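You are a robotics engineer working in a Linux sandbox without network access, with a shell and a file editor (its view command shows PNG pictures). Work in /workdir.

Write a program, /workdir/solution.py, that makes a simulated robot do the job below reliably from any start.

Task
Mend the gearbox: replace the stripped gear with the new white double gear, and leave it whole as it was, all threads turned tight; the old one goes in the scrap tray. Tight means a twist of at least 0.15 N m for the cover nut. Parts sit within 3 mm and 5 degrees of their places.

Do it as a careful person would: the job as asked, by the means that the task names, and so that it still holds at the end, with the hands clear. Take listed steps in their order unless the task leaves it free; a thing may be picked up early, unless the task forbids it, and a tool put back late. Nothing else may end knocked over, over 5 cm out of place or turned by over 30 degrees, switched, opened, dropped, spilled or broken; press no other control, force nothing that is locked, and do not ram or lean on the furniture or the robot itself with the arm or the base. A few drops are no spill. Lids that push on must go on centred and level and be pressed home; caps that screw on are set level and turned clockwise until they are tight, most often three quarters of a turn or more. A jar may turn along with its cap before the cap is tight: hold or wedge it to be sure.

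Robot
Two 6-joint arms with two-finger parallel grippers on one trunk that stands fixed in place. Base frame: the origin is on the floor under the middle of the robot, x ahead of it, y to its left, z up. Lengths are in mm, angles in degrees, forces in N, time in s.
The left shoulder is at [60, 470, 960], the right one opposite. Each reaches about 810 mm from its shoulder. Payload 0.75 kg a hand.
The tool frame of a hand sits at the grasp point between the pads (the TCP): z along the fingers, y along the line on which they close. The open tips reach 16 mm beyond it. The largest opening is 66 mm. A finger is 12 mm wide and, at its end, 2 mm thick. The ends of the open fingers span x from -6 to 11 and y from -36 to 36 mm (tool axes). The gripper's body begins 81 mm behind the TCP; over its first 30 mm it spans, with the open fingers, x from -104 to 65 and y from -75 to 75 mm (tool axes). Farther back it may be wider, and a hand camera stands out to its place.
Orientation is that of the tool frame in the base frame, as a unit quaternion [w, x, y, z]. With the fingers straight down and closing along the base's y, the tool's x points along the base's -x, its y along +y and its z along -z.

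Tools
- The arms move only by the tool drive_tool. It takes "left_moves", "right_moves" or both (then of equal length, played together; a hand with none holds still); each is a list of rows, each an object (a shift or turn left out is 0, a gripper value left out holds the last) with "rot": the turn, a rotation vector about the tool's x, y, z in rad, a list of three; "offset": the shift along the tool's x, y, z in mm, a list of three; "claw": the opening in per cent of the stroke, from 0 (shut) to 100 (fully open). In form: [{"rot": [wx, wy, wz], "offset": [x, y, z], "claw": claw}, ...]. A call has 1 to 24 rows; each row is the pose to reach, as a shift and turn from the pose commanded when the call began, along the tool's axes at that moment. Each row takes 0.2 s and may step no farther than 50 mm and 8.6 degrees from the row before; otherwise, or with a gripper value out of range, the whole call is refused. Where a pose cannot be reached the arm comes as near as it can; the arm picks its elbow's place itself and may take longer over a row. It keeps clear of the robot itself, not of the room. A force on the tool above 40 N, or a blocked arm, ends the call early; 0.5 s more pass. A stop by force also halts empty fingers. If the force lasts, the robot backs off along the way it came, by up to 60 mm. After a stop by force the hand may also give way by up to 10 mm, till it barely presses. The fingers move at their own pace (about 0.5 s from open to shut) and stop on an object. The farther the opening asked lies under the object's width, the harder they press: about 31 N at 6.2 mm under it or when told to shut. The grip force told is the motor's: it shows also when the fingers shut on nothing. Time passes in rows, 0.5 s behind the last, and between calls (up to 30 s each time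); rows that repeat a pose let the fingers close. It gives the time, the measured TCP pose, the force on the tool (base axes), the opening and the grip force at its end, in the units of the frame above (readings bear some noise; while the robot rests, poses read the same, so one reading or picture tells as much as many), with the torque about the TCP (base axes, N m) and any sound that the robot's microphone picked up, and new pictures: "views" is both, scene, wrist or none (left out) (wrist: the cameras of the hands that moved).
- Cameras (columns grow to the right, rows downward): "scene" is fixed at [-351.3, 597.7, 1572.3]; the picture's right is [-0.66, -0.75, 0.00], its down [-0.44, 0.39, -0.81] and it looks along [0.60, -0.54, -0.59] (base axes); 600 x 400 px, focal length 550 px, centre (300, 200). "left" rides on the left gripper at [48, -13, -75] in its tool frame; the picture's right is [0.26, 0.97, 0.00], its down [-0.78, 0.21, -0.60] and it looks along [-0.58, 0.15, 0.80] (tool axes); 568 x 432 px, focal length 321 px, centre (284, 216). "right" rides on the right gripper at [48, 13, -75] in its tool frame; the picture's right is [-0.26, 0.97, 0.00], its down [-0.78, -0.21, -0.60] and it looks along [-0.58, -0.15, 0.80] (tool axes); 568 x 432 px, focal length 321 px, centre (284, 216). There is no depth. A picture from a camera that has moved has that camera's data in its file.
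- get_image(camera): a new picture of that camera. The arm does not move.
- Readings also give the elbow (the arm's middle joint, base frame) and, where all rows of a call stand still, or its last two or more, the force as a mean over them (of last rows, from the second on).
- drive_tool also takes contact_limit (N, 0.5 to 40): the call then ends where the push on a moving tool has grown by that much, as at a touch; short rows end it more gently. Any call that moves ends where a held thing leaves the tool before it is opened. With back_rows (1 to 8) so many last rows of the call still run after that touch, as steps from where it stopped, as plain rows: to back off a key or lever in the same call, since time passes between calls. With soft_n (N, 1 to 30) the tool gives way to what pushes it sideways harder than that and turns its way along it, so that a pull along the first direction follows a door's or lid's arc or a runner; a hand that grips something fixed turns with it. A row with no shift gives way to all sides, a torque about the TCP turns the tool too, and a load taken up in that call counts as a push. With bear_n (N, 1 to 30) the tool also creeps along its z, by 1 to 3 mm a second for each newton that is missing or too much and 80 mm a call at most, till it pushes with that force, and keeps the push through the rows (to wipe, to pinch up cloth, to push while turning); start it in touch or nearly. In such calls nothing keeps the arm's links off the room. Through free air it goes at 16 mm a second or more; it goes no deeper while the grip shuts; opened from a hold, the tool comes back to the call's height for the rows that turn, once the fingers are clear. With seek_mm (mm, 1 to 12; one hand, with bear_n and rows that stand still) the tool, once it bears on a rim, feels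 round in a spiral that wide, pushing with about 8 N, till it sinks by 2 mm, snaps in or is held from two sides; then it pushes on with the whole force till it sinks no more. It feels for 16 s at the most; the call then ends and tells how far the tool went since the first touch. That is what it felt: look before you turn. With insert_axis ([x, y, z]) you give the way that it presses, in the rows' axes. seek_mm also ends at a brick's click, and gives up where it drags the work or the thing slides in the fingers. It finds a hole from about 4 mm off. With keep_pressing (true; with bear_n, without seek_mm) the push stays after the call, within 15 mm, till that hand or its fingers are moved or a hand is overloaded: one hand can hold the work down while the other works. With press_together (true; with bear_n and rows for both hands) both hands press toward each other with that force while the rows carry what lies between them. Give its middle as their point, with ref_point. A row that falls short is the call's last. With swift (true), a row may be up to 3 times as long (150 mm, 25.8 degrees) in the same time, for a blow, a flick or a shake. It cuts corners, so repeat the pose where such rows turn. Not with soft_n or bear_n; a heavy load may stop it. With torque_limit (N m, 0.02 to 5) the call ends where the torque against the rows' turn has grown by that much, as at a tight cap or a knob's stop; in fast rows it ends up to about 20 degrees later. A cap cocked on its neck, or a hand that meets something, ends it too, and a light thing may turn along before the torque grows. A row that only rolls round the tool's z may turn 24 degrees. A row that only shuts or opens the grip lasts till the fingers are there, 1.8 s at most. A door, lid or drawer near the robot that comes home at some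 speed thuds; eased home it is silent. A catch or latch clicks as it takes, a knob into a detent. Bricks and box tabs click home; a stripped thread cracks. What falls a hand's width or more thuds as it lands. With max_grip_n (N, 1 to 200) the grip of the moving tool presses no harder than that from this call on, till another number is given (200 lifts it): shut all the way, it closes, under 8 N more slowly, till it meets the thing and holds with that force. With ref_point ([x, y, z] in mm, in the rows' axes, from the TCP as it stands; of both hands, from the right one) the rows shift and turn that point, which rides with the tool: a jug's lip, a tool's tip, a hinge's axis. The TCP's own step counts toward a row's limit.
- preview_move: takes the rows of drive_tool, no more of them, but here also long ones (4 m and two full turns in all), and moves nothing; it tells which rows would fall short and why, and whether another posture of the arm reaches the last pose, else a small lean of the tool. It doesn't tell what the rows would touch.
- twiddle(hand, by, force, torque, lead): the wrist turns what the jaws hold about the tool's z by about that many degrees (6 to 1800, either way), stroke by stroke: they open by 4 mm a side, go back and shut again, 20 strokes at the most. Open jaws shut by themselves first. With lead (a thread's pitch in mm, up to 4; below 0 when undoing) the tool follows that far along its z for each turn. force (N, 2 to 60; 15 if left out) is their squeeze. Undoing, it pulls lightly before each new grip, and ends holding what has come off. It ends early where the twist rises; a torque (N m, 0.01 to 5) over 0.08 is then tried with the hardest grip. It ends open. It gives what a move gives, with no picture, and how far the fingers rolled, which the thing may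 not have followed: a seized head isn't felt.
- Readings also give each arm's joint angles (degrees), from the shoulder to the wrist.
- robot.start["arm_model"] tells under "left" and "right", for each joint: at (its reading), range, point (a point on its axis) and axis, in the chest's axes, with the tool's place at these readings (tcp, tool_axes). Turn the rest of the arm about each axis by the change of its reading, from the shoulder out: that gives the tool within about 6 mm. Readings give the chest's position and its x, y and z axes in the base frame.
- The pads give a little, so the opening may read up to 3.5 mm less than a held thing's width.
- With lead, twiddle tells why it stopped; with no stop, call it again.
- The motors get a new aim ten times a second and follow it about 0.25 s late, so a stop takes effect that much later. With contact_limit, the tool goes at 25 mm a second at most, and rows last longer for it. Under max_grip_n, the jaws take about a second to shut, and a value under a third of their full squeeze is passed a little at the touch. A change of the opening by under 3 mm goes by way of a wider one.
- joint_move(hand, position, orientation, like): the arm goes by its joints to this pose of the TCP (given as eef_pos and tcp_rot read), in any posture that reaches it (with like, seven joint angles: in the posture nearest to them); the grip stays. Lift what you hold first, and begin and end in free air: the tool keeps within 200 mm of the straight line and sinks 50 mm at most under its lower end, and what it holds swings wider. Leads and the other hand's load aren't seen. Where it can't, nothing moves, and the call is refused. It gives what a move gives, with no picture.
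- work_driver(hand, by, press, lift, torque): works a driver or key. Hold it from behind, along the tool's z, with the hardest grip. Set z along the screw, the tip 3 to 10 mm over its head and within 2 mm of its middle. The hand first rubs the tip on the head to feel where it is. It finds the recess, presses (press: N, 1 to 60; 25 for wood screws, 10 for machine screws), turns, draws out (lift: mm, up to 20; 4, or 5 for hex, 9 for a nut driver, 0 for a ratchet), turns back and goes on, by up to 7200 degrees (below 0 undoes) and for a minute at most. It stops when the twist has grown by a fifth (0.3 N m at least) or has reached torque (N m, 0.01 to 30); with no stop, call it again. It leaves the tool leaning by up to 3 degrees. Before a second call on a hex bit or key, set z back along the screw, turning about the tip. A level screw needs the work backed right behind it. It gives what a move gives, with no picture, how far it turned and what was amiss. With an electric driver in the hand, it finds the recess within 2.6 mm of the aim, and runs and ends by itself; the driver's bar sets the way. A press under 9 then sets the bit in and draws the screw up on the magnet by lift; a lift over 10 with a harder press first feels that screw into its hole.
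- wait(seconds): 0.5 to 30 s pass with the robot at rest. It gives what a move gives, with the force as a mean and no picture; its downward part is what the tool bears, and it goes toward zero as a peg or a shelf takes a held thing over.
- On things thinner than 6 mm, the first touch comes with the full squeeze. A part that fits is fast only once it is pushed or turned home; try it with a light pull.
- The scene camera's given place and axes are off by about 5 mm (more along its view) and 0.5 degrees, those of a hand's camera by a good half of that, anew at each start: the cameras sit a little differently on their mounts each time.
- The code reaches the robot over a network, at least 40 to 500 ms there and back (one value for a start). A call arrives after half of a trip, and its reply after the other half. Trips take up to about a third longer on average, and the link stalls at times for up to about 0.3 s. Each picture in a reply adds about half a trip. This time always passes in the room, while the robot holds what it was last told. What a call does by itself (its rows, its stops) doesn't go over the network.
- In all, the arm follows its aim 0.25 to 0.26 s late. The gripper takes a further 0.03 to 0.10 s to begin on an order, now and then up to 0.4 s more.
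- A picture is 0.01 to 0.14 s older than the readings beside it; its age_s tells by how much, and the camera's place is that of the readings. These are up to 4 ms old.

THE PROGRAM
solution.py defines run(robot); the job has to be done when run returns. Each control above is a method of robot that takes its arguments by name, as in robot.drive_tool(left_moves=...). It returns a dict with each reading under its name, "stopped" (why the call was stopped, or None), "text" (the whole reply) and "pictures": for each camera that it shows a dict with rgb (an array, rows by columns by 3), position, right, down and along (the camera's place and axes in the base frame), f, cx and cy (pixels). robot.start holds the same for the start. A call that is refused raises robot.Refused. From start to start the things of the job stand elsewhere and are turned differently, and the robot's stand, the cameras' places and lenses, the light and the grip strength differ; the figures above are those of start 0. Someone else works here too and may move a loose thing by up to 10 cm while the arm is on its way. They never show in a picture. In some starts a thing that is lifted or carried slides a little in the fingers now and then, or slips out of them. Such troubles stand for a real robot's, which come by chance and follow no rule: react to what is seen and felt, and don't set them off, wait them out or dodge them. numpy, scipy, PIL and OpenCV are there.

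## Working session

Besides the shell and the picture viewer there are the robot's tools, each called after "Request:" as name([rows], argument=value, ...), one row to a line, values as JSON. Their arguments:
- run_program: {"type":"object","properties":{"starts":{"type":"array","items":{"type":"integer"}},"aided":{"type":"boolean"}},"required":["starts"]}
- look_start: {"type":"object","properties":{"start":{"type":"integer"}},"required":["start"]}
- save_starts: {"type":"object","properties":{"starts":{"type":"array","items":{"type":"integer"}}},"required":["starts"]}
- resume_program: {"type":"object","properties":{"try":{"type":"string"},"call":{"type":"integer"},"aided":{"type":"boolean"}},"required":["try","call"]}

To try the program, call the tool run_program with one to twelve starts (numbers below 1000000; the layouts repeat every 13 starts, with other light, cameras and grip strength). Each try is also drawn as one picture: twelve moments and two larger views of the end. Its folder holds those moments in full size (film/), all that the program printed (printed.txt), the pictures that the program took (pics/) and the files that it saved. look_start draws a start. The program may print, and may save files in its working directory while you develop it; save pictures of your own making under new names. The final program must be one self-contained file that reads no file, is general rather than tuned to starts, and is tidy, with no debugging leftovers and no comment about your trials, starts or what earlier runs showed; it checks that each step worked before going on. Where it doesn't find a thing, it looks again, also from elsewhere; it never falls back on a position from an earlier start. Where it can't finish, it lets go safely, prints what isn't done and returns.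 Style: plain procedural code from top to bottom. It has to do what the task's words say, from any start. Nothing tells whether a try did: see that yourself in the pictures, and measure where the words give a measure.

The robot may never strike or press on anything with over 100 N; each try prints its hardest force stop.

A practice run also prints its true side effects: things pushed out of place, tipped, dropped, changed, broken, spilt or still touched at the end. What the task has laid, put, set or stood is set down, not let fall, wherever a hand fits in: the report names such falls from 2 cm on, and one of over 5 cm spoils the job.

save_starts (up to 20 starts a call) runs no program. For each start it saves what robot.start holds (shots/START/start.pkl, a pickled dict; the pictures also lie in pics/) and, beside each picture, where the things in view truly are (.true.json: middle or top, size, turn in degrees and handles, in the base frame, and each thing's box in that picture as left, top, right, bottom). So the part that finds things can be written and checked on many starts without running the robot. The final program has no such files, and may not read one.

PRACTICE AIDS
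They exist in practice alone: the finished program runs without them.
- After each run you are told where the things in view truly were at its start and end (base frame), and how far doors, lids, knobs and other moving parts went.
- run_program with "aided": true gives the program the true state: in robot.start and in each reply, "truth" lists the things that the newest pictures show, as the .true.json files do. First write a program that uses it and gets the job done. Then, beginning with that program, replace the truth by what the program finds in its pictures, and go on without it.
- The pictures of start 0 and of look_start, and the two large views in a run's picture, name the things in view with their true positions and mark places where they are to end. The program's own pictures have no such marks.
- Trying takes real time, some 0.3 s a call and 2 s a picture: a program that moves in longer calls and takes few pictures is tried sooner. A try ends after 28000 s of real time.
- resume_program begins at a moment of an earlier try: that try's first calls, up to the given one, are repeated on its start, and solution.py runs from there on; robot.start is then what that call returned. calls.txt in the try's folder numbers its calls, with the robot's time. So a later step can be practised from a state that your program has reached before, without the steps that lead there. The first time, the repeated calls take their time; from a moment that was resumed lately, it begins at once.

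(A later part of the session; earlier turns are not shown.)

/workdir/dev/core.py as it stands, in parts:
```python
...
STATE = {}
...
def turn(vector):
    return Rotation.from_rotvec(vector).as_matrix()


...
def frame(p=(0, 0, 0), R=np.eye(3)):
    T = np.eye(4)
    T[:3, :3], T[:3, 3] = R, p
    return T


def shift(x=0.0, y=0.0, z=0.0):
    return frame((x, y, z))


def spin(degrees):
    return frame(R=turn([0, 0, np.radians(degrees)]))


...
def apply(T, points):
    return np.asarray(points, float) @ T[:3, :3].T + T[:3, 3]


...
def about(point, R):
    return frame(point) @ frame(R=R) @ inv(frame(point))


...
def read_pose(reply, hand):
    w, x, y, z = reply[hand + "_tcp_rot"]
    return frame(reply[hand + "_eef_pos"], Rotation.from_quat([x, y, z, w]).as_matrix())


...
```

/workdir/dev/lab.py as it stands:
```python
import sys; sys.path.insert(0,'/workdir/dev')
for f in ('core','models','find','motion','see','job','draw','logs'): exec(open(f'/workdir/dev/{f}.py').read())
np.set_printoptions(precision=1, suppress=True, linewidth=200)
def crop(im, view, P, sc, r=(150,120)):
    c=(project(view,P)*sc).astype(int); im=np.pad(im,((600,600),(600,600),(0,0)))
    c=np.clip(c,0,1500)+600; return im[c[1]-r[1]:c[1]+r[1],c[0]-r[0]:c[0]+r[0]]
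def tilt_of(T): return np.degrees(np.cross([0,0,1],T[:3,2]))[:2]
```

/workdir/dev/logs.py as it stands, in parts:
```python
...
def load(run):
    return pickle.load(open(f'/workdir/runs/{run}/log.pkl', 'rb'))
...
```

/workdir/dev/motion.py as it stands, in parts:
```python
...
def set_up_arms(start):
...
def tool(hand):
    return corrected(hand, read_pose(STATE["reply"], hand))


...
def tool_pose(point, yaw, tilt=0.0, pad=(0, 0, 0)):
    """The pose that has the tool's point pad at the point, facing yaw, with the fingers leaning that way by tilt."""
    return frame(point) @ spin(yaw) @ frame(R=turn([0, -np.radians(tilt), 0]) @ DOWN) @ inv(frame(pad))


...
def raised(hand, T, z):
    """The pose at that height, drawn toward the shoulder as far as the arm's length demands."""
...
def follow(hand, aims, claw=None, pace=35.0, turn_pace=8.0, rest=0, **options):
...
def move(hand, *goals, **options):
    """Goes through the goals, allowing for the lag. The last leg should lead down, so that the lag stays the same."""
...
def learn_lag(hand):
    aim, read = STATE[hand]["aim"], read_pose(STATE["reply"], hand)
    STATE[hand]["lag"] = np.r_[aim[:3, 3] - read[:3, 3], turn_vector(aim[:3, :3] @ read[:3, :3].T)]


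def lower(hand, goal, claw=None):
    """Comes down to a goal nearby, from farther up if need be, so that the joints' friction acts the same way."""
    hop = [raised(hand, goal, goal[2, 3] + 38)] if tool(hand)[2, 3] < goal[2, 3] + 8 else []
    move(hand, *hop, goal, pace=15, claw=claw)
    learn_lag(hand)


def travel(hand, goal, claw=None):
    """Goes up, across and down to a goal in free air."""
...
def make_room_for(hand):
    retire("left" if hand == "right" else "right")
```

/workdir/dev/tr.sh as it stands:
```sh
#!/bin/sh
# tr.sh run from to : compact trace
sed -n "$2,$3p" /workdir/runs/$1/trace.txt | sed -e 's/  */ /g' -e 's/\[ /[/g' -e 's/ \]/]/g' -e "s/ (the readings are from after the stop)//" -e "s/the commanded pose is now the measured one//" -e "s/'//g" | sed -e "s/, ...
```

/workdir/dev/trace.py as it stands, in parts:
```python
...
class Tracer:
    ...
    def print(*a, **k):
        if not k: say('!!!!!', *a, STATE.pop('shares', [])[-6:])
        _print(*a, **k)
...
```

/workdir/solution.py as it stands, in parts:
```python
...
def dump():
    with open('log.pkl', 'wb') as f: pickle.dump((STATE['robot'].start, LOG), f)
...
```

View /tmp/a.png

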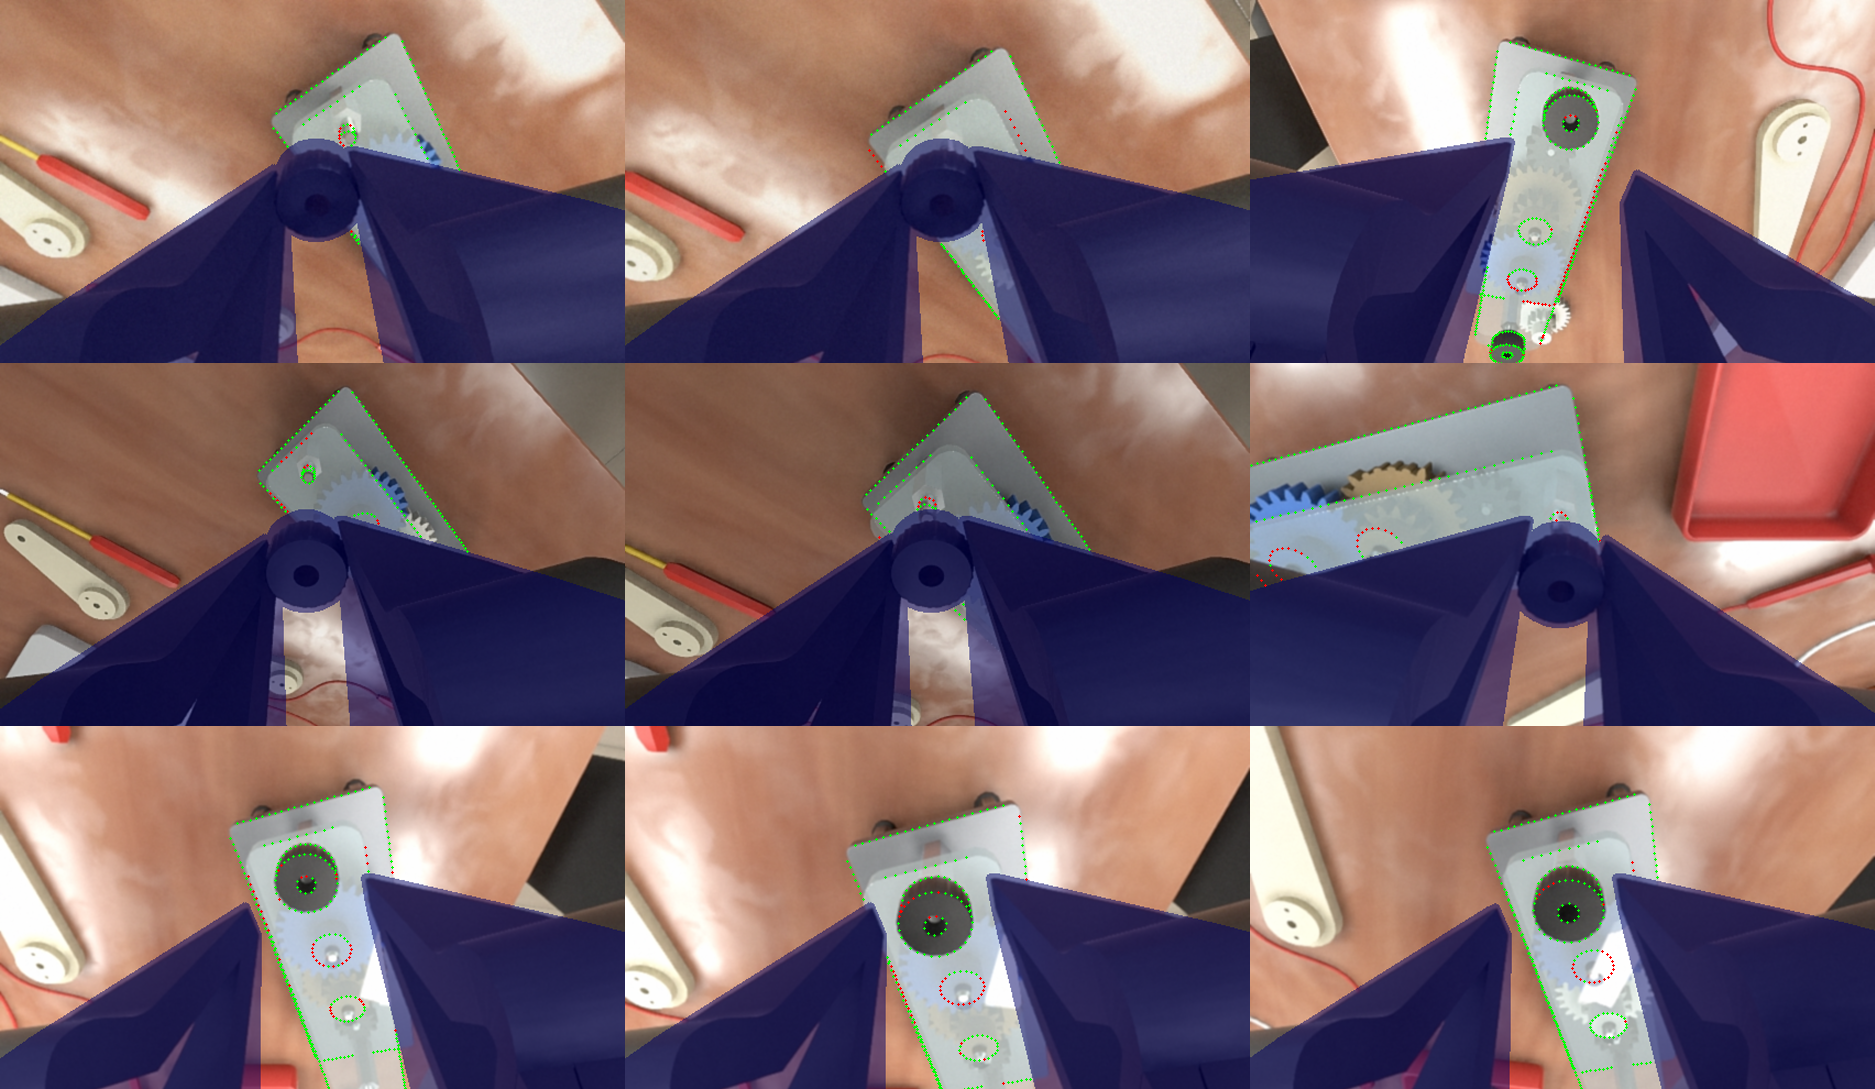

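```bash
cd /workdir; dev/tr.sh 013_start3 1 500 | awk '/remove right/,/XXX/' | cut -c1-190 | head -42; echo; dev/tr.sh 013_start4 1 500 | awk '/refit cover/,/XXX/' | cut -c1-215 | sed -n '1,13p;66,84p'
```

```text
===== remove right nut
 54 t=107 l travel<retire [265.6 403.7 992.7] off [-1. 0.2 1.4] F [4.0, -1.7, 1.9] 0.01 w 35.8 0.0 roll -17.8 
 55 t=111 r travel<come_down [435.6 -120.2 890.3] off [1.4 0.6 6.3] F [1.3, 2.0, 2.7] -0.04 w 36.0 0.0 roll -49.8 
 #56 gearbox [438.4 -49.8 765.] -92.0 lean [-0.3 -1.5] rise -1.0 [gearb 0.82] T(433 -48 769 y-88 t0) 
 57 t=112 r lower<come_down [435.8 -122.6 856.] off [1.5 2.8 7.3] F [0.3, 1.0, 3.0] 0.05 w 36.0 0.0 roll -46.9 
 #58 gearbox [438.4 -49.6 765.] -92.1 lean [-0.3 -1.5] rise -1.1 [gearb 0.79] T(433 -48 769 y-88 t0) 
 59 t=113 r lower<come_down [434.5 -124.3 829.4] off [0.3 3.1 6.7] F [-2.0, -1.6, 0.9] 0.05 w 36.0 0.1 roll -46.2 
 #60 gearbox [438.9 -49.2 765.] -92.1 lean [-0.3 -1.5] rise -0.8 [gearb 0.74] T(433 -48 769 y-88 t0) 
 61 t=115 r lower<come_down [436.3 -123.7 831.6] off [0.5 3.5 8.2] F [-0.3, 0.1, 2.3] 0.0 w 36.0 0.0 roll -45.9 
 #62 gearbox [438.6 -49.3 765.] -92.1 lean [-0.3 -1.4] rise -0.7 [gearb 0.71] T(433 -48 769 y-88 t0) 
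 63 t=116 r relax<surround_nut [435.5 -124.5 831.9] off [-1.2 -1.1 -1.8] F [-4.2, -3.3, -1.0] 0.04 w 36.0 0.2 roll -45.9 
 64 t=119 r unscrew<take_off [435.4 -123.1 833.1] off [-1.3 0.3 -0.6] F [-0.1, -0.6, 0.5] 0.05 w 33.0 0.1 roll 164.1 
 65 t=122 r unscrew<take_off [438.1 -124.9 833.7] off [1.4 -1.5 -0.] F [-2.9, -2.6, 0.0] 0.02 w 20.8 30.8 roll -164.2 
 66 t=126 r unscrew<take_off [437. -122.8 834.] off [0.3 0.6 0.3] F [0.8, 0.0, 0.4] 0.02 w 32.8 0.0 roll 163.7 
 67 t=130 r unscrew<take_off [440.6 -125. 834.9] off [3.9 -1.6 1.2] F [1.5, 0.0, -0.4] -0.02 w 20.2 31.1 roll -165.2 
 68 t=134 r unscrew<take_off [436.3 -123. 834.7] off [-0.4 0.4 1.] F [-0.6, -2.9, 0.0] -0.03 w 33.2 0.1 roll 163.7 
 69 t=138 r unscrew<take_off [441. -125.7 835.6] off [4.3 -2.3 1.9] F [1.0, -1.0, 0.2] 0.0 w 20.2 31.2 roll -165.0 
 70 t=142 r unscrew<take_off [437.4 -122.9 835.] off [0.7 0.5 1.3] F [1.4, 0.6, 0.4] 0.05 w 33.2 0.0 roll 163.5 
 71 t=145 r unscrew<take_off [442.4 -126.6 835.5] off [5.7 -3.2 1.8] F [7.1, 3.5, 4.8] 0.01 w 20.2 30.7 roll -164.9 
 72 t=149 r unscrew<take_off [435.7 -123.2 834.3] off [-1. 0.2 0.6] F [-1.9, -0.7, 0.4] 0.0 w 33.2 0.2 roll 163.2 
 73 t=153 r unscrew<take_off [442.4 -126.2 835.4] off [5.7 -2.8 1.7] F [5.5, 1.9, 4.0] 0.02 w 20.0 30.8 roll -165.0 
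 74 t=157 r unscrew<take_off [435.7 -123.2 834.6] off [-1. 0.2 0.9] F [-4.3, -3.8, 0.4] 0.02 w 33.0 0.0 roll 163.3 
 75 t=160 r unscrew<take_off [441.5 -126.5 835.3] off [4.8 -3.1 1.6] F [3.4, -0.6, 1.1] -0.01 w 20.0 30.8 roll -165.1 
 76 t=164 r unscrew<take_off [436.6 -122.3 834.7] off [-0.1 1.1 1.] F [-1.8, -1.4, 0.0] 0.01 w 33.0 0.0 roll 163.4 
 77 t=168 r unscrew<take_off [445.3 -127.6 836.8] off [8.6 -4.2 3.1] F [8.9, 2.7, 3.3] 0.03 w 19.5 31.0 roll -165.1 
 78 t=172 r unscrew<take_off [439.2 -123.1 836.] off [2.5 0.3 2.3] F [2.2, 0.6, 0.0] 0.05 w 33.0 0.8 roll 163.3 
 79 t=175 r unscrew<take_off [441. -126.6 835.9] off [4.3 -3.2 2.2] F [1.0, -1.6, 1.1] 0.02 w 19.0 31.6 roll -164.9 
 80 t=178 r unscrew<take_off [437.6 -123.7 835.6] off [0.9 -0.3 1.9] F [-1.3, -2.6, 1.0] 0.0 w 33.0 0.1 roll -1.4 
 81 t=179 r set_claw<close_on [438.9 -124.9 835.5] off [2.2 -1.5 1.8] F [-1.0, -3.3, 3.6] 0.02 w 20.8 31.2 roll -1.0 
 82 t=181 r lift<take_off [434.1 -126.5 842.6] off [-7.2 -3.8 -34.5] F [5.8, 6.2, -13.2] -0.01 w 21.0 30.8 roll -1.0 
 #83 gearbox [434.1 -56.4 765.] -95.2 lean [0.8 -0.9] rise -8.8 grip [6.9 -0. 19.7] rel [-0.9 1. 5.5] tilt [-2. -0.4] yaw 137.8 [gearb 0.52, gearb 0.67, gearb 0.56] T(429 -56 773 y-91 t2) H(
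 84 t=183 r travel<park [415.3 -173.4 828.1] off [0. 0. 0.] F [-7.0, -12.4, 0.1] 0.0 w 20.5 30.9 roll -0.5 stopped in row 5 (right hand): the force on the tool passed its limit at 40 N
!!!!! Once more: the right arm could not go on: stopped in row 5 (right hand): the force on the tool passed its limit at 40 N;  []
 85 t=184 r travel<park [398.7 -201.9 826.8] off [0. 0. 0.] F [-7.1, -11.1, 0.5] 0.04 w 20.5 30.6 roll 0.1 stopped in row 6 (right hand): the force on the tool passed its limit at 40 N
!!!!! Once more: the right arm could not go on: stopped in row 6 (right hand): the force on the tool passed its limit at 40 N;  []
 86 t=188 r travel<park [380.5 -232.6 817.9] off [0. 0. 0.] F [-1.6, -2.0, 3.4] 0.09 w 19.0 31.3 roll -1.1 stopped in row 10 (right hand): the force on the tool passed its limit at 56 N
!!!!! Once more: the right arm could not go on: stopped in row 10 (right hand): the force on the tool passed its limit at 56 N;  []
 87 t=189 r travel<park [380.4 -232.7 817.9] off [0. 0. 0.] F [-1.7, -1.2, 1.2] 0.04 w 19.0 31.0 roll -1.2 stopped in row 2 (right hand): the force on the tool passed its limit at 48 N
!!!!! Once more: the right arm could not go on: stopped in row 2 (right hand): the force on the tool passed its limit at 48 N;  []
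 88 t=190 r travel<park [380.4 -232.7 817.9] off [0. 0. 0.] F [-2.2, -1.3, 5.4] 0.03 w 19.0 30.6 roll -1.2 stopped in row 2 (right hand): the force on the tool passed its limit at 47 N
!!!!! Stopped: the right arm could not go on: stopped in row 2 (right hand): the force on the tool passed its limit at 47 N;  []

===== refit cover
193 t=323 l travel<come_down [323.9 503.8 794.3] off [5.9 -3.2 5.9] F [0.7, 1.7, 3.5] -0.07 w 66.0 0.0 roll -27.0
 #194 cover [315.3 503.1 718.9] 36.4 [cover 0.90] T(317 501 724 y40 t0) 
195 t=325 l lower<come_down [317.7 503.9 759.2] off [5.9 -4.1 3.7] F [1.5, -0.4, 3.3] 0.01 w 66.0 0.0 roll -28.0
 #196 cover [317.1 501. 719.9] 36.2 [cover 0.88] T(317 501 724 y40 t0) 
197 t=326 l lower<come_down [316.5 502.9 737.3] off [2.8 -3.9 3.5] F [-6.0, 1.9, 18.6] 0.07 w 66.0 0.0 roll -27.8
 #198 cover [317. 500. 719.4] 36.2 [cover 0.87] T(317 501 724 y40 t0) 
199 t=328 l lower<come_down [317.1 500.4 737.2] off [0.5 -5.3 3.8] F [-9.6, -1.5, 25.4] 0.04 w 66.0 0.0 roll -27.7
 #200 cover [317.4 500.1 719.6] 36.2 [cover 0.87] T(317 501 724 y40 t0) 
201 t=330 l lower<come_down [319.9 502.1 737.3] off [0.6 -5.1 3.9] F [-8.1, 0.8, 20.2] 0.02 w 66.0 0.1 roll -27.3
 #202 cover [317.3 500.3 719.7] 36.3 [cover 0.87] T(317 501 724 y40 t0) 
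203 t=331 l set_claw<close_on [318. 505.3 737.1] off [0. 0. 0.] F [-0.2, -3.1, 6.0] 0.12 w 47.5 0.0 roll -27.0 stopped in row 1 (left hand): the force on the tool passed its limit at 40 N
204 t=332 l set_claw<check_grip [318.8 504.3 737.6] off [0.8 -1. 0.5] F [2.3, -6.2, 5.0] 0.03 w 64.4 0.0 roll -26.3
253 t=370 l set_claw<close_on [293.4 532.6 737.2] off [0. 0. 0.] F [-0.8, -2.5, 6.5] 0.02 w 45.9 0.0 roll -24.9 stopped in row 1 (left hand): the force on the tool passed its limit at 40 N
254 t=373 l lift<pick_up [305.7 536. 787.1] off [-0.6 -0. -3.6] F [3.6, 1.3, -4.6] 0.02 w 46.2 0.1 roll -25.5
256 t=378 l travel<come_down [310.6 181.6 906.4] off [-3.4 3.6 -5.1] F [-2.7, 4.7, -1.5] 0.0 w 46.2 0.0 roll 56.5
257 t=379 l travel<come_down [312.9 178.5 868.] off [-1.1 0.5 -0.9] F [1.3, -1.0, 2.3] 0.03 w 46.2 0.0 roll 56.3
 #258 gearbox [311.8 180.8 765.] -110.6 lean [-0.2 2.3] rise 1.0 grip [1.5 0. 17.4] rel [-0.1 2.2 50.] tilt [0.7 0.7] yaw -0.2 [cover 0.15, cover 0.16, gearb 0.83] T(313 185 769 y-108 t0) H(295 531 724 y45 t0)
259 t=380 l lower<come_down [311.2 179.1 855.4] off [-1.1 0.3 -0.8] F [1.1, -0.9, 2.7] -0.01 w 46.2 0.1 roll 56.6
 #260 gearbox [311.5 181.1 765.] -110.7 lean [-0.1 2.2] rise 1.0 grip [1.5 0. 17.4] rel [0.3 0.6 36.6] tilt [0.3 0.1] yaw 0.3 [cover 0.14, cover 0.15, gearb 0.81] T(313 185 769 y-108 t0) H(295 531 724 y45 t0)
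261 t=381 l lower<come_down [310.2 179.2 841.4] off [-1.7 -0. 0.2] F [-0.1, -0.5, 2.7] -0.01 w 46.2 0.0 roll 57.5
 #262 gearbox [311.6 180.9 765.] -110.8 lean [-0.2 2.1] rise 1.0 grip [1.5 0. 17.4] rel [0.5 -0.7 22.5] tilt [-0.2 -0.] yaw -0.1 [cover 0.13, cover 0.46, gearb 0.78] T(313 185 769 y-108 t0) H(295 531 724 y45 t0)
263 t=396 l press_on<put_on [319.8 186.5 792.5] off [7.9 7.3 -48.7] F [-5.9, 7.5, 8.1] -0.02 w 46.9 0.7 roll 59.0 [the left tool went since the first touch: [8.8, 7.1, -0.1]
 #264 gearbox [310.8 180.9 765.] -110.6 lean [-0.1 2.4] rise 0.3 grip [1.5 0. 17.4] rel [-10. 6.2 -27.1] tilt [-0.8 -0.1] yaw -0.3 [cover 0.43, cover 0.44, gearb 0.72] T(313 185 769 y-108 t0) H(295 531 724 y45 t0)
265 t=397 l lift<put_on [320.2 186.1 791.8] off [0. 0. 0.] F [-3.3, 1.3, 6.7] -0.06 w 47.5 2.7 roll 59.1 stopped in row 4 (left hand): the force on the tool passed its limit at 62 N
!!!!! Stopped: the cover did not go on []
```

```bash
cd /workdir; dev/tr.sh 013_start7 1 500 | grep -v 'unscrew<' | cut -c1-200 | awk 'NR>6 && NR<34'; dev/tr.sh 013_start7 1 500 | awk '/scrap strip/,/XXX/' | cut -c1-235 | head -30
```

```text
 #11 gearbox [486. -109.1 765.] -126.0 lean [0.2 0.4] rise 3.3 [gearb 0.36, gearb 0.24, gearb 0.30] T(465 -133 769 y-129 t0) 
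 #11 gearbox [462. -119.7 765.] -126.9 lean [1. 0.7] rise -4.9 [] T(465 -133 769 y-129 t0) 
 #11 gearbox [465.5 -131.5 765.] -129.5 [] T(465 -133 769 y-129 t0) 
 #11 white gear [326.6 -212.6 721.9] -3.8 [white 0.29, white 0.38, white 0.46] T(325 -222 737 y-180 t0) 
 #11 white gear [326.5 -220.2 720.] -6.6 [] T(325 -222 737 y-180 t0) 
 #11 tray [598.7 49.9 720.] 22.0 [tray 0.80] 
===== remove left nut
 12 t=18 r travel<come_down [469.5 -129.7 878.7] off [2.2 0. 8.1] F [2.8, 2.2, 2.0] -0.04 w 65.9 0.0 roll -9.8 
 #13 gearbox [463.3 -130. 765.] -126.5 lean [0.7 1.3] rise 1.3 [gearb 0.77] T(465 -133 769 y-129 t0) 
 14 t=20 r lower<come_down [466.3 -127.3 842.4] off [3.4 0.3 6.5] F [1.8, 2.4, 2.1] 0.02 w 65.9 0.1 roll -12.0 
 #15 gearbox [463.2 -129.5 765.] -126.4 lean [0.9 1.5] rise 1.3 [gearb 0.73] T(465 -133 769 y-129 t0) 
 16 t=21 r lower<come_down [464.6 -126.1 820.] off [3. 1.3 7.5] F [1.7, 1.8, 2.4] 0.0 w 65.9 0.0 roll -12.4 
 #17 gearbox [463.5 -129.3 765.] -126.3 lean [0.5 1.4] rise 1.6 [gearb 0.71] T(465 -133 769 y-129 t0) 
 18 t=23 r set_claw<slide_gearbox [465.5 -127.5 818.4] off [3.9 -0.1 5.6] F [3.9, 2.3, 8.2] 0.06 w 42.6 32.8 roll -12.5 
 19 t=27 r slide_gearbox<bring_within_reach [448.7 -142.7 818.6] off [5.9 7.1 12.2] F [4.3, 3.7, 5.4] -0.03 w 42.9 33.6 roll -12.2 
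 20 t=28 r relax<let_go [448.7 -142.7 818.7] off [-0.4 -0.4 -1.9] F [-0.3, -0.2, -2.6] 0.0 w 42.9 33.0 roll -12.2 
 21 t=29 r set_claw<let_go [448.7 -142.9 818.8] off [-0.4 -0.6 -1.8] F [-1.0, -2.1, -0.9] -0.01 w 65.9 0.1 roll -12.2 
 22 t=31 r lift<let_go [448.7 -144. 858.4] off [-2.5 -3.2 -18.5] F [-1.5, -0.7, -4.0] 0.01 w 65.9 0.0 roll -12.3 
 #23 gearbox [448.1 -144.6 765.] -126.4 lean [0.7 0.7] rise 0.4 [gearb 0.50, gearb 0.13, gearb 0.52] T(448 -148 769 y-130 t0) 
 24 t=34 r travel<come_down [491.4 -86.7 879.6] off [0.6 -2.9 2.1] F [-9.9, -9.8, -1.3] -0.01 w 36.8 0.1 roll -12.0 
 #25 gearbox [449.4 -146.8 765.] -127.0 lean [0.8 1.1] rise 1.8 [gearb 0.86] T(448 -148 769 y-130 t0) 
 26 t=35 r lower<come_down [496.5 -81.2 859.6] off [1.4 1.3 6.7] F [3.5, 2.1, 3.0] 0.03 w 36.8 0.0 roll -11.2 
 #27 gearbox [450.5 -147.5 765.] -126.4 lean [0.7 1.1] rise 1.2 [gearb 0.83] T(448 -148 769 y-130 t0) 
 28 t=36 r lower<come_down [496.8 -86. 830.2] off [2. 0.8 6.9] F [1.7, 1.6, 2.4] -0.04 w 36.8 0.1 roll -11.3 
 #29 gearbox [449.3 -147. 765.] -126.9 lean [0.9 1.2] rise 1.8 [gearb 0.78] T(448 -148 769 y-130 t0) 
 30 t=39 r lower<come_down [496.8 -86.2 829.3] off [3.2 0. 6.2] F [3.0, 2.0, 2.2] -0.03 w 36.8 0.0 roll -11.3 
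 #31 gearbox [449.3 -147. 765.] -126.9 lean [0.9 1.2] rise 1.8 [gearb 0.76] T(448 -148 769 y-130 t0) 
===== scrap stripped gear
140 t=259 r travel<retire [266.5 -399.9 996.2] off [0.7 0.6 2.] F [4.2, 0.6, 2.2] 0.0 w 36.8 0.1 roll 19.0 
141 t=264 l travel<come_down [429.1 -96.9 858.4] off [2.5 -0.9 10.2] F [1.3, -1.5, 1.8] 0.03 w 35.8 0.0 roll -0.9 
 #142 gearbox [446.7 -139.5 765.] -130.0 lean [-0.1 -1.8] rise 5.9 [gearb 0.74] T(446 -142 769 y-132 t0) 
143 t=266 l lower<come_down [435.1 -117.4 822.4] off [-1.8 -0.6 5.4] F [-6.7, 9.9, 1.2] 0.02 w 35.8 0.1 roll 1.5 
 #144 gearbox [445.8 -140.1 765.] -130.2 lean [-0.4 -2.1] rise 5.5 [gearb 0.76] T(446 -142 769 y-132 t0) 
145 t=267 l lower<come_down [448.1 -132.8 808.5] off [-1. -1.6 5.8] F [-9.0, 11.2, 0.4] 0.05 w 35.8 0.1 roll 1.5 
 #146 gearbox [445.4 -140.4 765.] -129.8 lean [-0.4 -1.9] rise 5.2 [gearb 0.75] T(446 -142 769 y-132 t0) 
147 t=268 l set_claw<close_on [448.5 -133.3 808.4] off [-0.6 -2.1 6.] F [-1.5, 1.4, 3.8] 0.02 w 17.0 32.6 roll 1.6 
148 t=271 l lift<take_off [447.2 -131.6 851.3] off [-2.5 3.6 -31.5] F [0.1, -0.4, -3.3] -0.02 w 17.0 32.9 roll 1.5 
 #149 gearbox [444.3 -139.2 765.] -130.1 lean [-0.6 -1.7] rise 5.5 grip [24.4 0. 35.7] rel [-0.5 0.2 42.9] tilt [-0.4 -0.4] yaw 73.9 [strip 0.78, gearb 0.75] T(445 -141 769 y-133 t0) H(449 -137 827 y-135 t1)
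150 t=274 l travel<scrap [597.2 51.1 841.5] off [0.2 -2.4 10.2] F [1.0, -1.0, 1.8] -0.03 w 17.0 32.4 roll 0.7 
152 t=277 l lift<expect [593.9 52.1 861.2] off [-5.1 2.4 -28.3] F [0.2, 0.0, -4.1] 0.03 w 17.0 32.8 roll 0.7 
153 t=279 l travel<search [518.9 113.4 934.5] off [0.6 -1.5 -11.9] F [8.6, -6.9, 0.3] 0.02 w 17.0 32.8 roll 0.5 
 #155 tray [591.8 56.1 720.] 25.3 [tray 0.13, strip 0.72, tray 0.87] T(583 58 734 y-158 t0) 
!!!!! Once more: the tray was not where it had been []
156 t=282 l travel<scrap [590.4 59.3 858.6] off [2.1 -0.4 9.6] F [1.5, -1.7, 2.1] 0.02 w 17.0 32.6 roll 0.7 
158 t=285 l lift<expect [587.8 60.2 879.] off [-4. 2. -27.6] F [-0.9, 0.0, -3.7] 0.0 w 17.0 33.0 roll 0.6 
159 t=287 l travel<search [509. 119.2 935.8] off [-0.5 0.2 -11.1] F [7.5, -6.0, 0.3] 0.01 w 17.0 32.4 roll -0.2 
 #161 tray [591.9 56.1 720.] 25.2 [tray 0.00, strip 0.74, tray 0.88] T(583 58 734 y-158 t0) 
!!!!! Once more: the tray was not where it had been []
162 t=290 l travel<scrap [590.1 55. 857.4] off [0.7 -2.9 9.2] F [0.6, -2.0, 1.6] 0.0 w 17.0 32.9 roll 0.9 
164 t=293 l lift<expect [587.6 55.3 877.8] off [-4. 1.4 -27.6] F [-0.4, 0.3, -4.3] -0.01 w 17.0 32.5 roll 1.2 
165 t=295 l travel<search [509.9 121.1 935.6] off [-1. -0.4 -11.8] F [7.6, -6.8, 1.5] -0.03 w 17.0 33.3 roll 0.3 
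 #167 tray [591.9 56.1 720.] 25.3 [tray 0.00, strip 0.74, tray 0.88] T(583 58 734 y-158 t0) 
!!!!! Once more: the tray was not where it had been []
168 t=298 l travel<scrap [591. 57.4 858.1] off [0.9 -1. 9.3] F [2.1, -0.9, 2.2] 0.0 w 17.0 33.1 roll 0.1 
170 t=301 l lift<expect [587.8 56.8 877.9] off [-4.6 0.5 -28.2] F [-0.2, -0.6, -4.0] 0.02 w 17.0 33.3 roll 0.8 
171 t=303 l travel<search [509.8 119.4 934.1] off [-0.9 -0.1 -13.2] F [8.5, -7.3, 0.6] -0.01 w 17.0 32.7 roll 0.3 
 #173 tray [592.3 55.9 720.] 25.3 [tray 0.00, strip 0.72, tray 0.88] T(583 58 734 y-158 t0) 
```

```bash
cd /workdir; cat > /tmp/l1.py <<'EOF'
import re,glob,numpy as np
np.set_printoptions(precision=1,suppress=True)
rows=[]
for f in sorted(glob.glob('/workdir/runs/013_*/trace.txt')):
    prev=None; k=0
    for l in open(f):
        m=re.match(r' *(\d+) t=\d+ (\w) (\S+) \[(.*?)\] off \[(.*?)\]',l)
        if not m: continue
        p=np.array(m[4].split(),float); o=np.array(m[5].split(),float); sh=np.array([60,470 if m[2]=='l' else -470]); r=p[:2]-sh; R=np.hypot(*r); r/=R; t=np.array([-r[1],r[0]])
        o=np.array([o[:2]@r,o[:2]@t,o[2]])
        if m[3].startswith('lower<come'):
            k+=1; rows.append((k,R,*(o-prev)))
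        else: k=0
        prev=o
rows=np.array(rows)
for k in (1,2,3,4,5):
    for lo,hi in ((0,480),(480,700)):
        a=rows[(rows[:,0]==k)&(rows[:,1]>lo)&(rows[:,1]<=hi)]
        if len(a): print(k,lo,len(a),'mean',a[:,2:].mean(0),'sd',a[:,2:].std(0))
EOF
python /tmp/l1.py; cat dev/kin.py
```

```text
1 0 34 mean [-0.1 -0.2 -1.1] sd [1.7 1.1 1.2]
1 480 47 mean [-0.4  0.2 -1.3] sd [2.1 1.7 5.6]
2 0 33 mean [-1.3  0.1  0.1] sd [2.1 1.  1.1]
2 480 47 mean [0.8 0.2 0.9] sd [1.6 1.1 3.4]
3 0 21 mean [-0.8 -0.1  0.3] sd [1.4 1.  1. ]
3 480 27 mean [0.5 0.  0.3] sd [1.3 1.2 3.7]
4 0 10 mean [0.1 0.1 0.4] sd [0.8 0.7 0.8]
4 480 21 mean [-0.2  0.2 -0.9] sd [1.  1.4 2.5]
5 0 1 mean [-1.5 -0.9  0. ] sd [0. 0. 0.]
5 480 11 mean [ 1.  -0.4  2.2] sd [1.2 0.8 4.3]
import numpy as np
from scipy.spatial.transform import Rotation as Rot
IDX=[0,1,3,4,5,6]
def arm(start,h):
    m=start['arm_model'][h]
    C=np.array(start['chest axes']).T; c=np.array(start['chest position'])
    pts=np.array(m['point'])[IDX]@C.T+c; ax=np.array(m['axis'])[IDX]@C.T
    ax/=np.linalg.norm(ax,axis=1)[:,None]
    R=Rot.from_matrix(C@np.array(m['tool_axes']).T).as_matrix()
    return dict(at=np.array(m['at'])[IDX],pts=pts,ax=ax,tcp=C@np.array(m['tcp'])+c,R=R)
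def fk(a,q):
    R=np.eye(3); t=np.zeros(3); P=[];A=[]
    for p,x,d in zip(a['pts'],a['ax'],np.radians(q-a['at'])):
        P.append(R@p+t);A.append(R@x)
        r=Rot.from_rotvec(x*d).as_matrix(); t=t+R@(p-r@p); R=R@r
    p=R@a['tcp']+t; P=np.array(P);A=np.array(A)
    return p,R@a['R'],np.vstack([np.cross(A,p-P).T,A.T])
def ik(a,p,R,q):
    q=np.array(q,float)
    for _ in range(30):
        p0,R0,J=fk(a,q)
        e=np.r_[p-p0,200*Rot.from_matrix(R@R0.T).as_rotvec()]; Jw=J*np.r_[1,1,1,200,200,200][:,None]
        q+=np.degrees(np.linalg.solve(Jw.T@Jw+np.eye(6)*1,Jw.T@e))
    return q
```

```bash
cd /workdir; cat > /tmp/j1.py <<'EOF'
exec(open('/workdir/dev/lab.py').read()); import kin
start,log=load('013_start5')
a=kin.arm(start,'right'); print(a['at']); print(a['pts']); print(np.round(a['ax'],2)*10); print(a['tcp'])
np.set_printoptions(precision=2)
prev=None
for i,e in enumerate(log):
    if e[1]=='drive_tool' and 'right_moves' in e[2] and 110<e[0]<130 or (e[1]=='drive_tool' and 'right_moves' in e[2] and 155<e[0]<178):
        nx=log[i+1][4]['right']['aim']; r=e[3]; q=np.array(r['right_joint angles'])[kin.IDX]
        T=read_pose(r,'right'); q0=kin.ik(a,T[:3,3],T[:3,:3],q); q1=kin.ik(a,nx[:3,3],nx[:3,:3],q)
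        print(e[0],np.round(q,1),'read-cmd',q0-q1)
EOF
python /tmp/j1.py
```

```text
[60.  12.8 72.4  0.  95.4 59.9]
[[  59.8 -470.   911.9]
 [  59.8 -470.   960. ]
 [ 122.1 -362.  1239.3]
 [ 221.7 -189.3 1256. ]
 [ 271.5 -103.1 1264.4]
 [ 270.9 -104.  1159.6]]
[[  0.    0.   10. ]
 [ -8.7   5.    0. ]
 [ -8.7   5.    0. ]
 [  5.    8.6   0.8]
 [ -8.7   5.    0. ]
 [ -0.1  -0.1 -10. ]]
[ 270.5 -104.9 1064.6]
116 [54.3 47.2 51.4 -4.4 78.   2.7] read-cmd [-0.07 -0.61 -0.65  0.11  0.47 -0.15]
118 [53.9 52.4 51.1 -0.8 76.   0.6] read-cmd [ 0.25 -0.34 -0.05 -0.42  0.62  0.42]
120 [53.4 53.9 51.2  0.1 72.5 -0.2] read-cmd [ 0.05 -0.16 -1.43  0.07  1.11  0.07]
122 [53.4 53.8 52.9 -0.2 72.2 -0.2] read-cmd [-0.15 -0.17 -0.98  0.13  1.12 -0.28]
124 [53.5 53.7 52.7 -0.2 71.8  0. ] read-cmd [-0.16 -0.15 -0.78  0.21  0.84 -0.41]
126 [53.7 53.7 52.9 -0.6 71.6  0.1] read-cmd [-0.06 -0.23 -0.47 -0.12  0.52 -0.37]
127 [53.7 51.7 49.3 -0.6 78.2  0.2] read-cmd [ 0.02  2.81 -0.59 -0.04  0.52  0.13]
129 [33.6 34.2 93.8  0.3 50.3  0.1] read-cmd [ 0.16 -0.63 -0.69  0.36  0.72 -0.24]
158 [ 45.8  26.3 101.4  -1.6  42.2   1.7] read-cmd [-0.14 -0.95 -0.36  0.04  0.59  0.11]
160 [45.6 28.8 98.2 -0.5 43.7  0.1] read-cmd [ 0.17 -1.03  0.08 -0.23  0.45  0.28]
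162 [45.1 32.9 98.1  0.1 39.8 -0.2] read-cmd [ 0.05 -1.14  0.94  0.06  0.13 -0.02]
164 [45.1 37.  95.9  0.1 38.  -0.2] read-cmd [-0.1  -0.84  0.35  0.4   0.86 -0.38]
166 [45.1 37.1 95.7  0.2 37.7 -0.3] read-cmd [-0.07 -0.75  0.3   0.51  0.41 -0.34]
167 [45.1 32.6 95.6  0.4 42.3 -0.2] read-cmd [0.   2.   0.1  0.2  0.11 0.02]
169 [54.2 51.6 41.4 -1.  77.   0.4] read-cmd [-0.1  -0.6  -0.23 -0.18  0.43  0.2 ]
171 [54.5 51.9 44.9 -0.2 73.6 -0.1] read-cmd [-0.03 -0.08 -0.39 -0.57  0.36  0.29]
173 [54.8 52.4 45.  -0.1 72.5 -0.1] read-cmd [-0.13 -0.34 -0.97 -0.05  0.89 -0.06]
175 [54.8 53.3 44.5  0.1 72.6 -0.1] read-cmd [ 0.18 -0.2  -0.96 -0.17  0.67  0.04]
177 [54.7 53.3 44.9  0.1 72.6  0. ] read-cmd [ 0.31 -0.49  0.31 -0.06 -0.12  0.2 ]
```

```bash
cd /workdir; cat > dev/ex9.py <<'EOF'

def run(robot):
    STATE.update(robot=robot, reply=robot.start, where={}, views=[])
    set_up_arms(robot.start)
    rng = np.random.default_rng(1); out = []
    for hand, dist, tilt in (("left", 565, 0), ("right", 400, 0), ("right", 620, 20)):
        sh = STATE[hand]["shoulder"]; way = -45 if hand == "left" else 45
        make_room_for(hand)
        B = shift(sh[0], sh[1], 870) @ spin(way) @ shift(dist)
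        def err(G): return B[:3, :3].T @ (tool(hand)[:3, 3] - G[:3, 3])
        def goal(): return tool_pose(apply(B, rng.uniform(-2, 2, 3) * [1, 1, 0]), way, tilt)
        travel(hand, goal())
        for mode in ("hop", "slow", "slant"):
            for k in range(6):
                G = goal()
                up = raised(hand, G, G[2, 3] + 38)
                if mode == "slant": up = frame(B[:3, :3] @ [-10, 8, 0]) @ up
                if mode == "slow":
                    move(hand, up, shift(z=8) @ G, pace=15); move(hand, G, pace=2)
                else:
                    move(hand, up, G, pace=15)
                out.append((hand, dist, mode, k, err(G))); learn_lag(hand)
        for mode in ("wrist", "shift"):
            for k in range(4):
                lower(hand, goal()); G = frame(B[:3, :3] @ (rng.uniform(-2.5, 2.5, 3) * [1, 1, 0])) @ tool(hand)
                out.append((hand, dist, mode, -1, err(G)))
                for i in range(4):
                    miss = (G[:3, 3] - tool(hand)[:3, 3]) * [1, 1, 0]; aim = STATE[hand]["aim"]
                    if mode == "wrist":
                        new = about(apply(aim, [0, 0, -200]), turn(np.cross(aim[:3, 2], miss) / 200)) @ aim
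                    else:
                        new = frame(miss) @ aim
                    follow(hand, [new])
                    out.append((hand, dist, mode, i, err(G)))
    import pickle; pickle.dump(out, open("e0.pkl", "wb"))
EOF
cat dev/core.py dev/models.py dev/find.py dev/motion.py dev/ex9.py > solution.py; python -m py_compile solution.py && echo ok
```

```text
ok
```

Request:
run_program(starts=[1,2,6], aided=true)

```text
start 1: the program ran to its end; ended at 262 s after 197 calls; force stops 0; side effects: none; picture: runs/014_start1/film.png
truly, at the start (base frame, mm): gearbox frame middle [338.0, 27.0, 769.0], turned -68.0 degrees; pinion middle [321.0, 68.0, 772.0], turned -68.0 degrees; white double gear middle [353.0, -154.0, 737.0], turned -25.0 degrees; blue gear middle [350.0, -3.0, 789.0], turned -68.0 degrees; gearbox cover middle [338.0, 27.0, 806.0], turned -68.0 degrees; cover nut middle [309.0, 97.0, 817.0], turned -68.0 degrees; cover nut middle [366.0, -44.0, 817.0], turned -68.0 degrees; stripped gear middle [336.0, 33.0, 783.0], turned -68.0 degrees; scrap tray top [402.0, 241.0, 724.0], turned -83.0 degrees; insulated screwdriver middle [494.0, -133.0, 726.0], turned 180.0 degrees; scrap tray middle [402.0, 241.0, 734.0], turned -83.0 degrees; short link middle [539.0, -141.0, 728.0], turned -110.0 degrees; circuit board middle [520.0, -290.0, 726.0], turned -85.0 degrees; test probe middle [504.0, 240.0, 726.0], turned -90.0 degrees; printed wheel middle [522.0, 348.0, 760.0], turned to 0.0 degrees (shut 0.0, open 360.0); long link middle [547.0, 30.0, 728.0], turned -82.0 degrees
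truly, at the end (base frame, mm): gearbox frame middle [338.0, 27.0, 769.0], turned -68.0 degrees; pinion middle [321.0, 68.0, 772.0], turned -68.0 degrees; white double gear middle [353.0, -154.0, 737.0], turned -25.0 degrees; blue gear middle [350.0, -3.0, 789.0], turned -68.0 degrees; gearbox cover middle [338.0, 27.0, 806.0], turned -68.0 degrees; cover nut middle [309.0, 97.0, 817.0], turned -68.0 degrees; cover nut middle [366.0, -44.0, 817.0], turned -68.0 degrees; stripped gear middle [336.0, 33.0, 783.0], turned -68.0 degrees; scrap tray top [402.0, 241.0, 724.0], turned -83.0 degrees; insulated screwdriver middle [494.0, -133.0, 726.0], turned 180.0 degrees; long link middle [547.0, 30.0, 728.0], turned -82.0 degrees; short link middle [539.0, -141.0, 728.0], turned -110.0 degrees; red meter lead middle [590.0, 85.0, 726.0]; space bar middle [726.0, 31.0, 739.0], slid to -0.0 (shut 0.0, open 2.0); laptop middle [749.0, -1.0, 729.0], turned -98.0 degrees; enter key middle [743.0, -115.0, 739.0], slid to -0.0 (shut 0.0, open 2.0)
truly, parts that move: printed wheel turns from 0 (shut) to 360 (open) degrees: 0 at the start, 0 to 0 on the way, 0 at the end; space bar slides from 0 (shut) to 2 (open) mm: -0 at the start, -0 to -0 on the way, -0 at the end; enter key slides from 0 (shut) to 2 (open) mm: -0 at the start, -0 to -0 on the way, -0 at the end

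start 2: the program ran to its end; ended at 254 s after 197 calls; force stops 0; side effects: none; picture: runs/014_start2/film.png
truly, at the start (base frame, mm): gearbox frame middle [440.0, 39.0, 769.0], turned -104.0 degrees; pinion middle [451.0, 82.0, 772.0], turned -104.0 degrees; white double gear middle [397.0, -133.0, 737.0], turned -80.0 degrees; blue gear middle [432.0, 8.0, 789.0], turned -104.0 degrees; gearbox cover middle [440.0, 39.0, 806.0], turned -104.0 degrees; cover nut middle [459.0, 113.0, 817.0], turned -104.0 degrees; cover nut middle [421.0, -34.0, 817.0], turned -104.0 degrees; stripped gear middle [442.0, 45.0, 783.0], turned -104.0 degrees; scrap tray top [490.0, 225.0, 724.0], turned -117.0 degrees; scrap tray middle [490.0, 225.0, 734.0], turned -117.0 degrees; test probe middle [604.0, 240.0, 726.0], turned -90.0 degrees; printed wheel middle [622.0, 348.0, 760.0], turned to 0.0 degrees (shut 0.0, open 360.0); long link middle [647.0, 30.0, 728.0], turned -82.0 degrees; red meter lead middle [690.0, 85.0, 726.0]; motor test rig middle [622.0, 420.0, 751.0], turned -90.0 degrees; USB cable middle [712.0, 271.0, 735.0]
truly, at the end (base frame, mm): gearbox frame middle [440.0, 39.0, 769.0], turned -104.0 degrees; pinion middle [451.0, 82.0, 772.0], turned -104.0 degrees; white double gear middle [397.0, -133.0, 737.0], turned -80.0 degrees; blue gear middle [432.0, 8.0, 789.0], turned -104.0 degrees; gearbox cover middle [440.0, 39.0, 806.0], turned -104.0 degrees; cover nut middle [459.0, 113.0, 817.0], turned -104.0 degrees; cover nut middle [421.0, -34.0, 817.0], turned -104.0 degrees; stripped gear middle [442.0, 45.0, 783.0], turned -104.0 degrees; scrap tray top [490.0, 225.0, 724.0], turned -117.0 degrees; insulated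 screwdriver middle [594.0, -133.0, 726.0], turned 180.0 degrees; long link middle [647.0, 30.0, 728.0], turned -82.0 degrees; short link middle [639.0, -141.0, 728.0], turned -110.0 degrees; red meter lead middle [690.0, 85.0, 726.0]; scrap tray middle [490.0, 225.0, 734.0], turned -117.0 degrees; test probe middle [604.0, 240.0, 726.0], turned -90.0 degrees; circuit board middle [620.0, -290.0, 726.0], turned -85.0 degrees
truly, parts that move: printed wheel turns from 0 (shut) to 360 (open) degrees: 0 at the start, 0 to 0 on the way, 0 at the end

start 6: the program ran to its end; ended at 255 s after 197 calls; force stops 0; side effects: none; picture: runs/014_start6/film.png
truly, at the start (base frame, mm): gearbox frame middle [390.0, 20.0, 769.0], turned -84.0 degrees; pinion middle [385.0, 63.0, 772.0], turned -84.0 degrees; white double gear middle [319.0, -145.0, 737.0], turned 126.0 degrees; blue gear middle [393.0, -12.0, 789.0], turned -84.0 degrees; gearbox cover middle [390.0, 20.0, 806.0], turned -84.0 degrees; cover nut middle [381.0, 95.0, 817.0], turned -84.0 degrees; cover nut middle [398.0, -56.0, 817.0], turned -84.0 degrees; stripped gear middle [390.0, 26.0, 783.0], turned -84.0 degrees; scrap tray top [379.0, 215.0, 724.0], turned -77.0 degrees; scrap tray middle [379.0, 215.0, 734.0], turned -77.0 degrees; test probe middle [504.0, 240.0, 726.0], turned -90.0 degrees; insulated screwdriver middle [494.0, -133.0, 726.0], turned 180.0 degrees; printed wheel middle [522.0, 348.0, 760.0], turned to 0.0 degrees (shut 0.0, open 360.0); long link middle [547.0, 30.0, 728.0], turned -82.0 degrees; short link middle [539.0, -141.0, 728.0], turned -110.0 degrees
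truly, at the end (base frame, mm): gearbox frame middle [390.0, 20.0, 769.0], turned -84.0 degrees; pinion middle [385.0, 63.0, 772.0], turned -84.0 degrees; white double gear middle [319.0, -145.0, 737.0], turned 126.0 degrees; blue gear middle [393.0, -12.0, 789.0], turned -84.0 degrees; gearbox cover middle [390.0, 20.0, 806.0], turned -84.0 degrees; cover nut middle [381.0, 95.0, 817.0], turned -84.0 degrees; cover nut middle [398.0, -56.0, 817.0], turned -84.0 degrees; stripped gear middle [390.0, 26.0, 783.0], turned -84.0 degrees; scrap tray top [379.0, 215.0, 724.0], turned -77.0 degrees; insulated screwdriver middle [494.0, -133.0, 726.0], turned 180.0 degrees; long link middle [547.0, 30.0, 728.0], turned -82.0 degrees; short link middle [539.0, -141.0, 728.0], turned -110.0 degrees; red meter lead middle [590.0, 85.0, 726.0]; space bar middle [726.0, 31.0, 739.0], slid to -0.0 (shut 0.0, open 2.0); enter key middle [743.0, -115.0, 739.0], slid to -0.0 (shut 0.0, open 2.0); circuit board middle [520.0, -290.0, 726.0], turned -85.0 degrees
truly, parts that move: printed wheel turns from 0 (shut) to 360 (open) degrees: 0 at the start, 0 to 0 on the way, 0 at the end; space bar slides from 0 (shut) to 2 (open) mm: -0 at the start, -0 to -0 on the way, -0 at the end; enter key slides from 0 (shut) to 2 (open) mm: -0 at the start, -0 to -0 on the way, -0 at the end
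```

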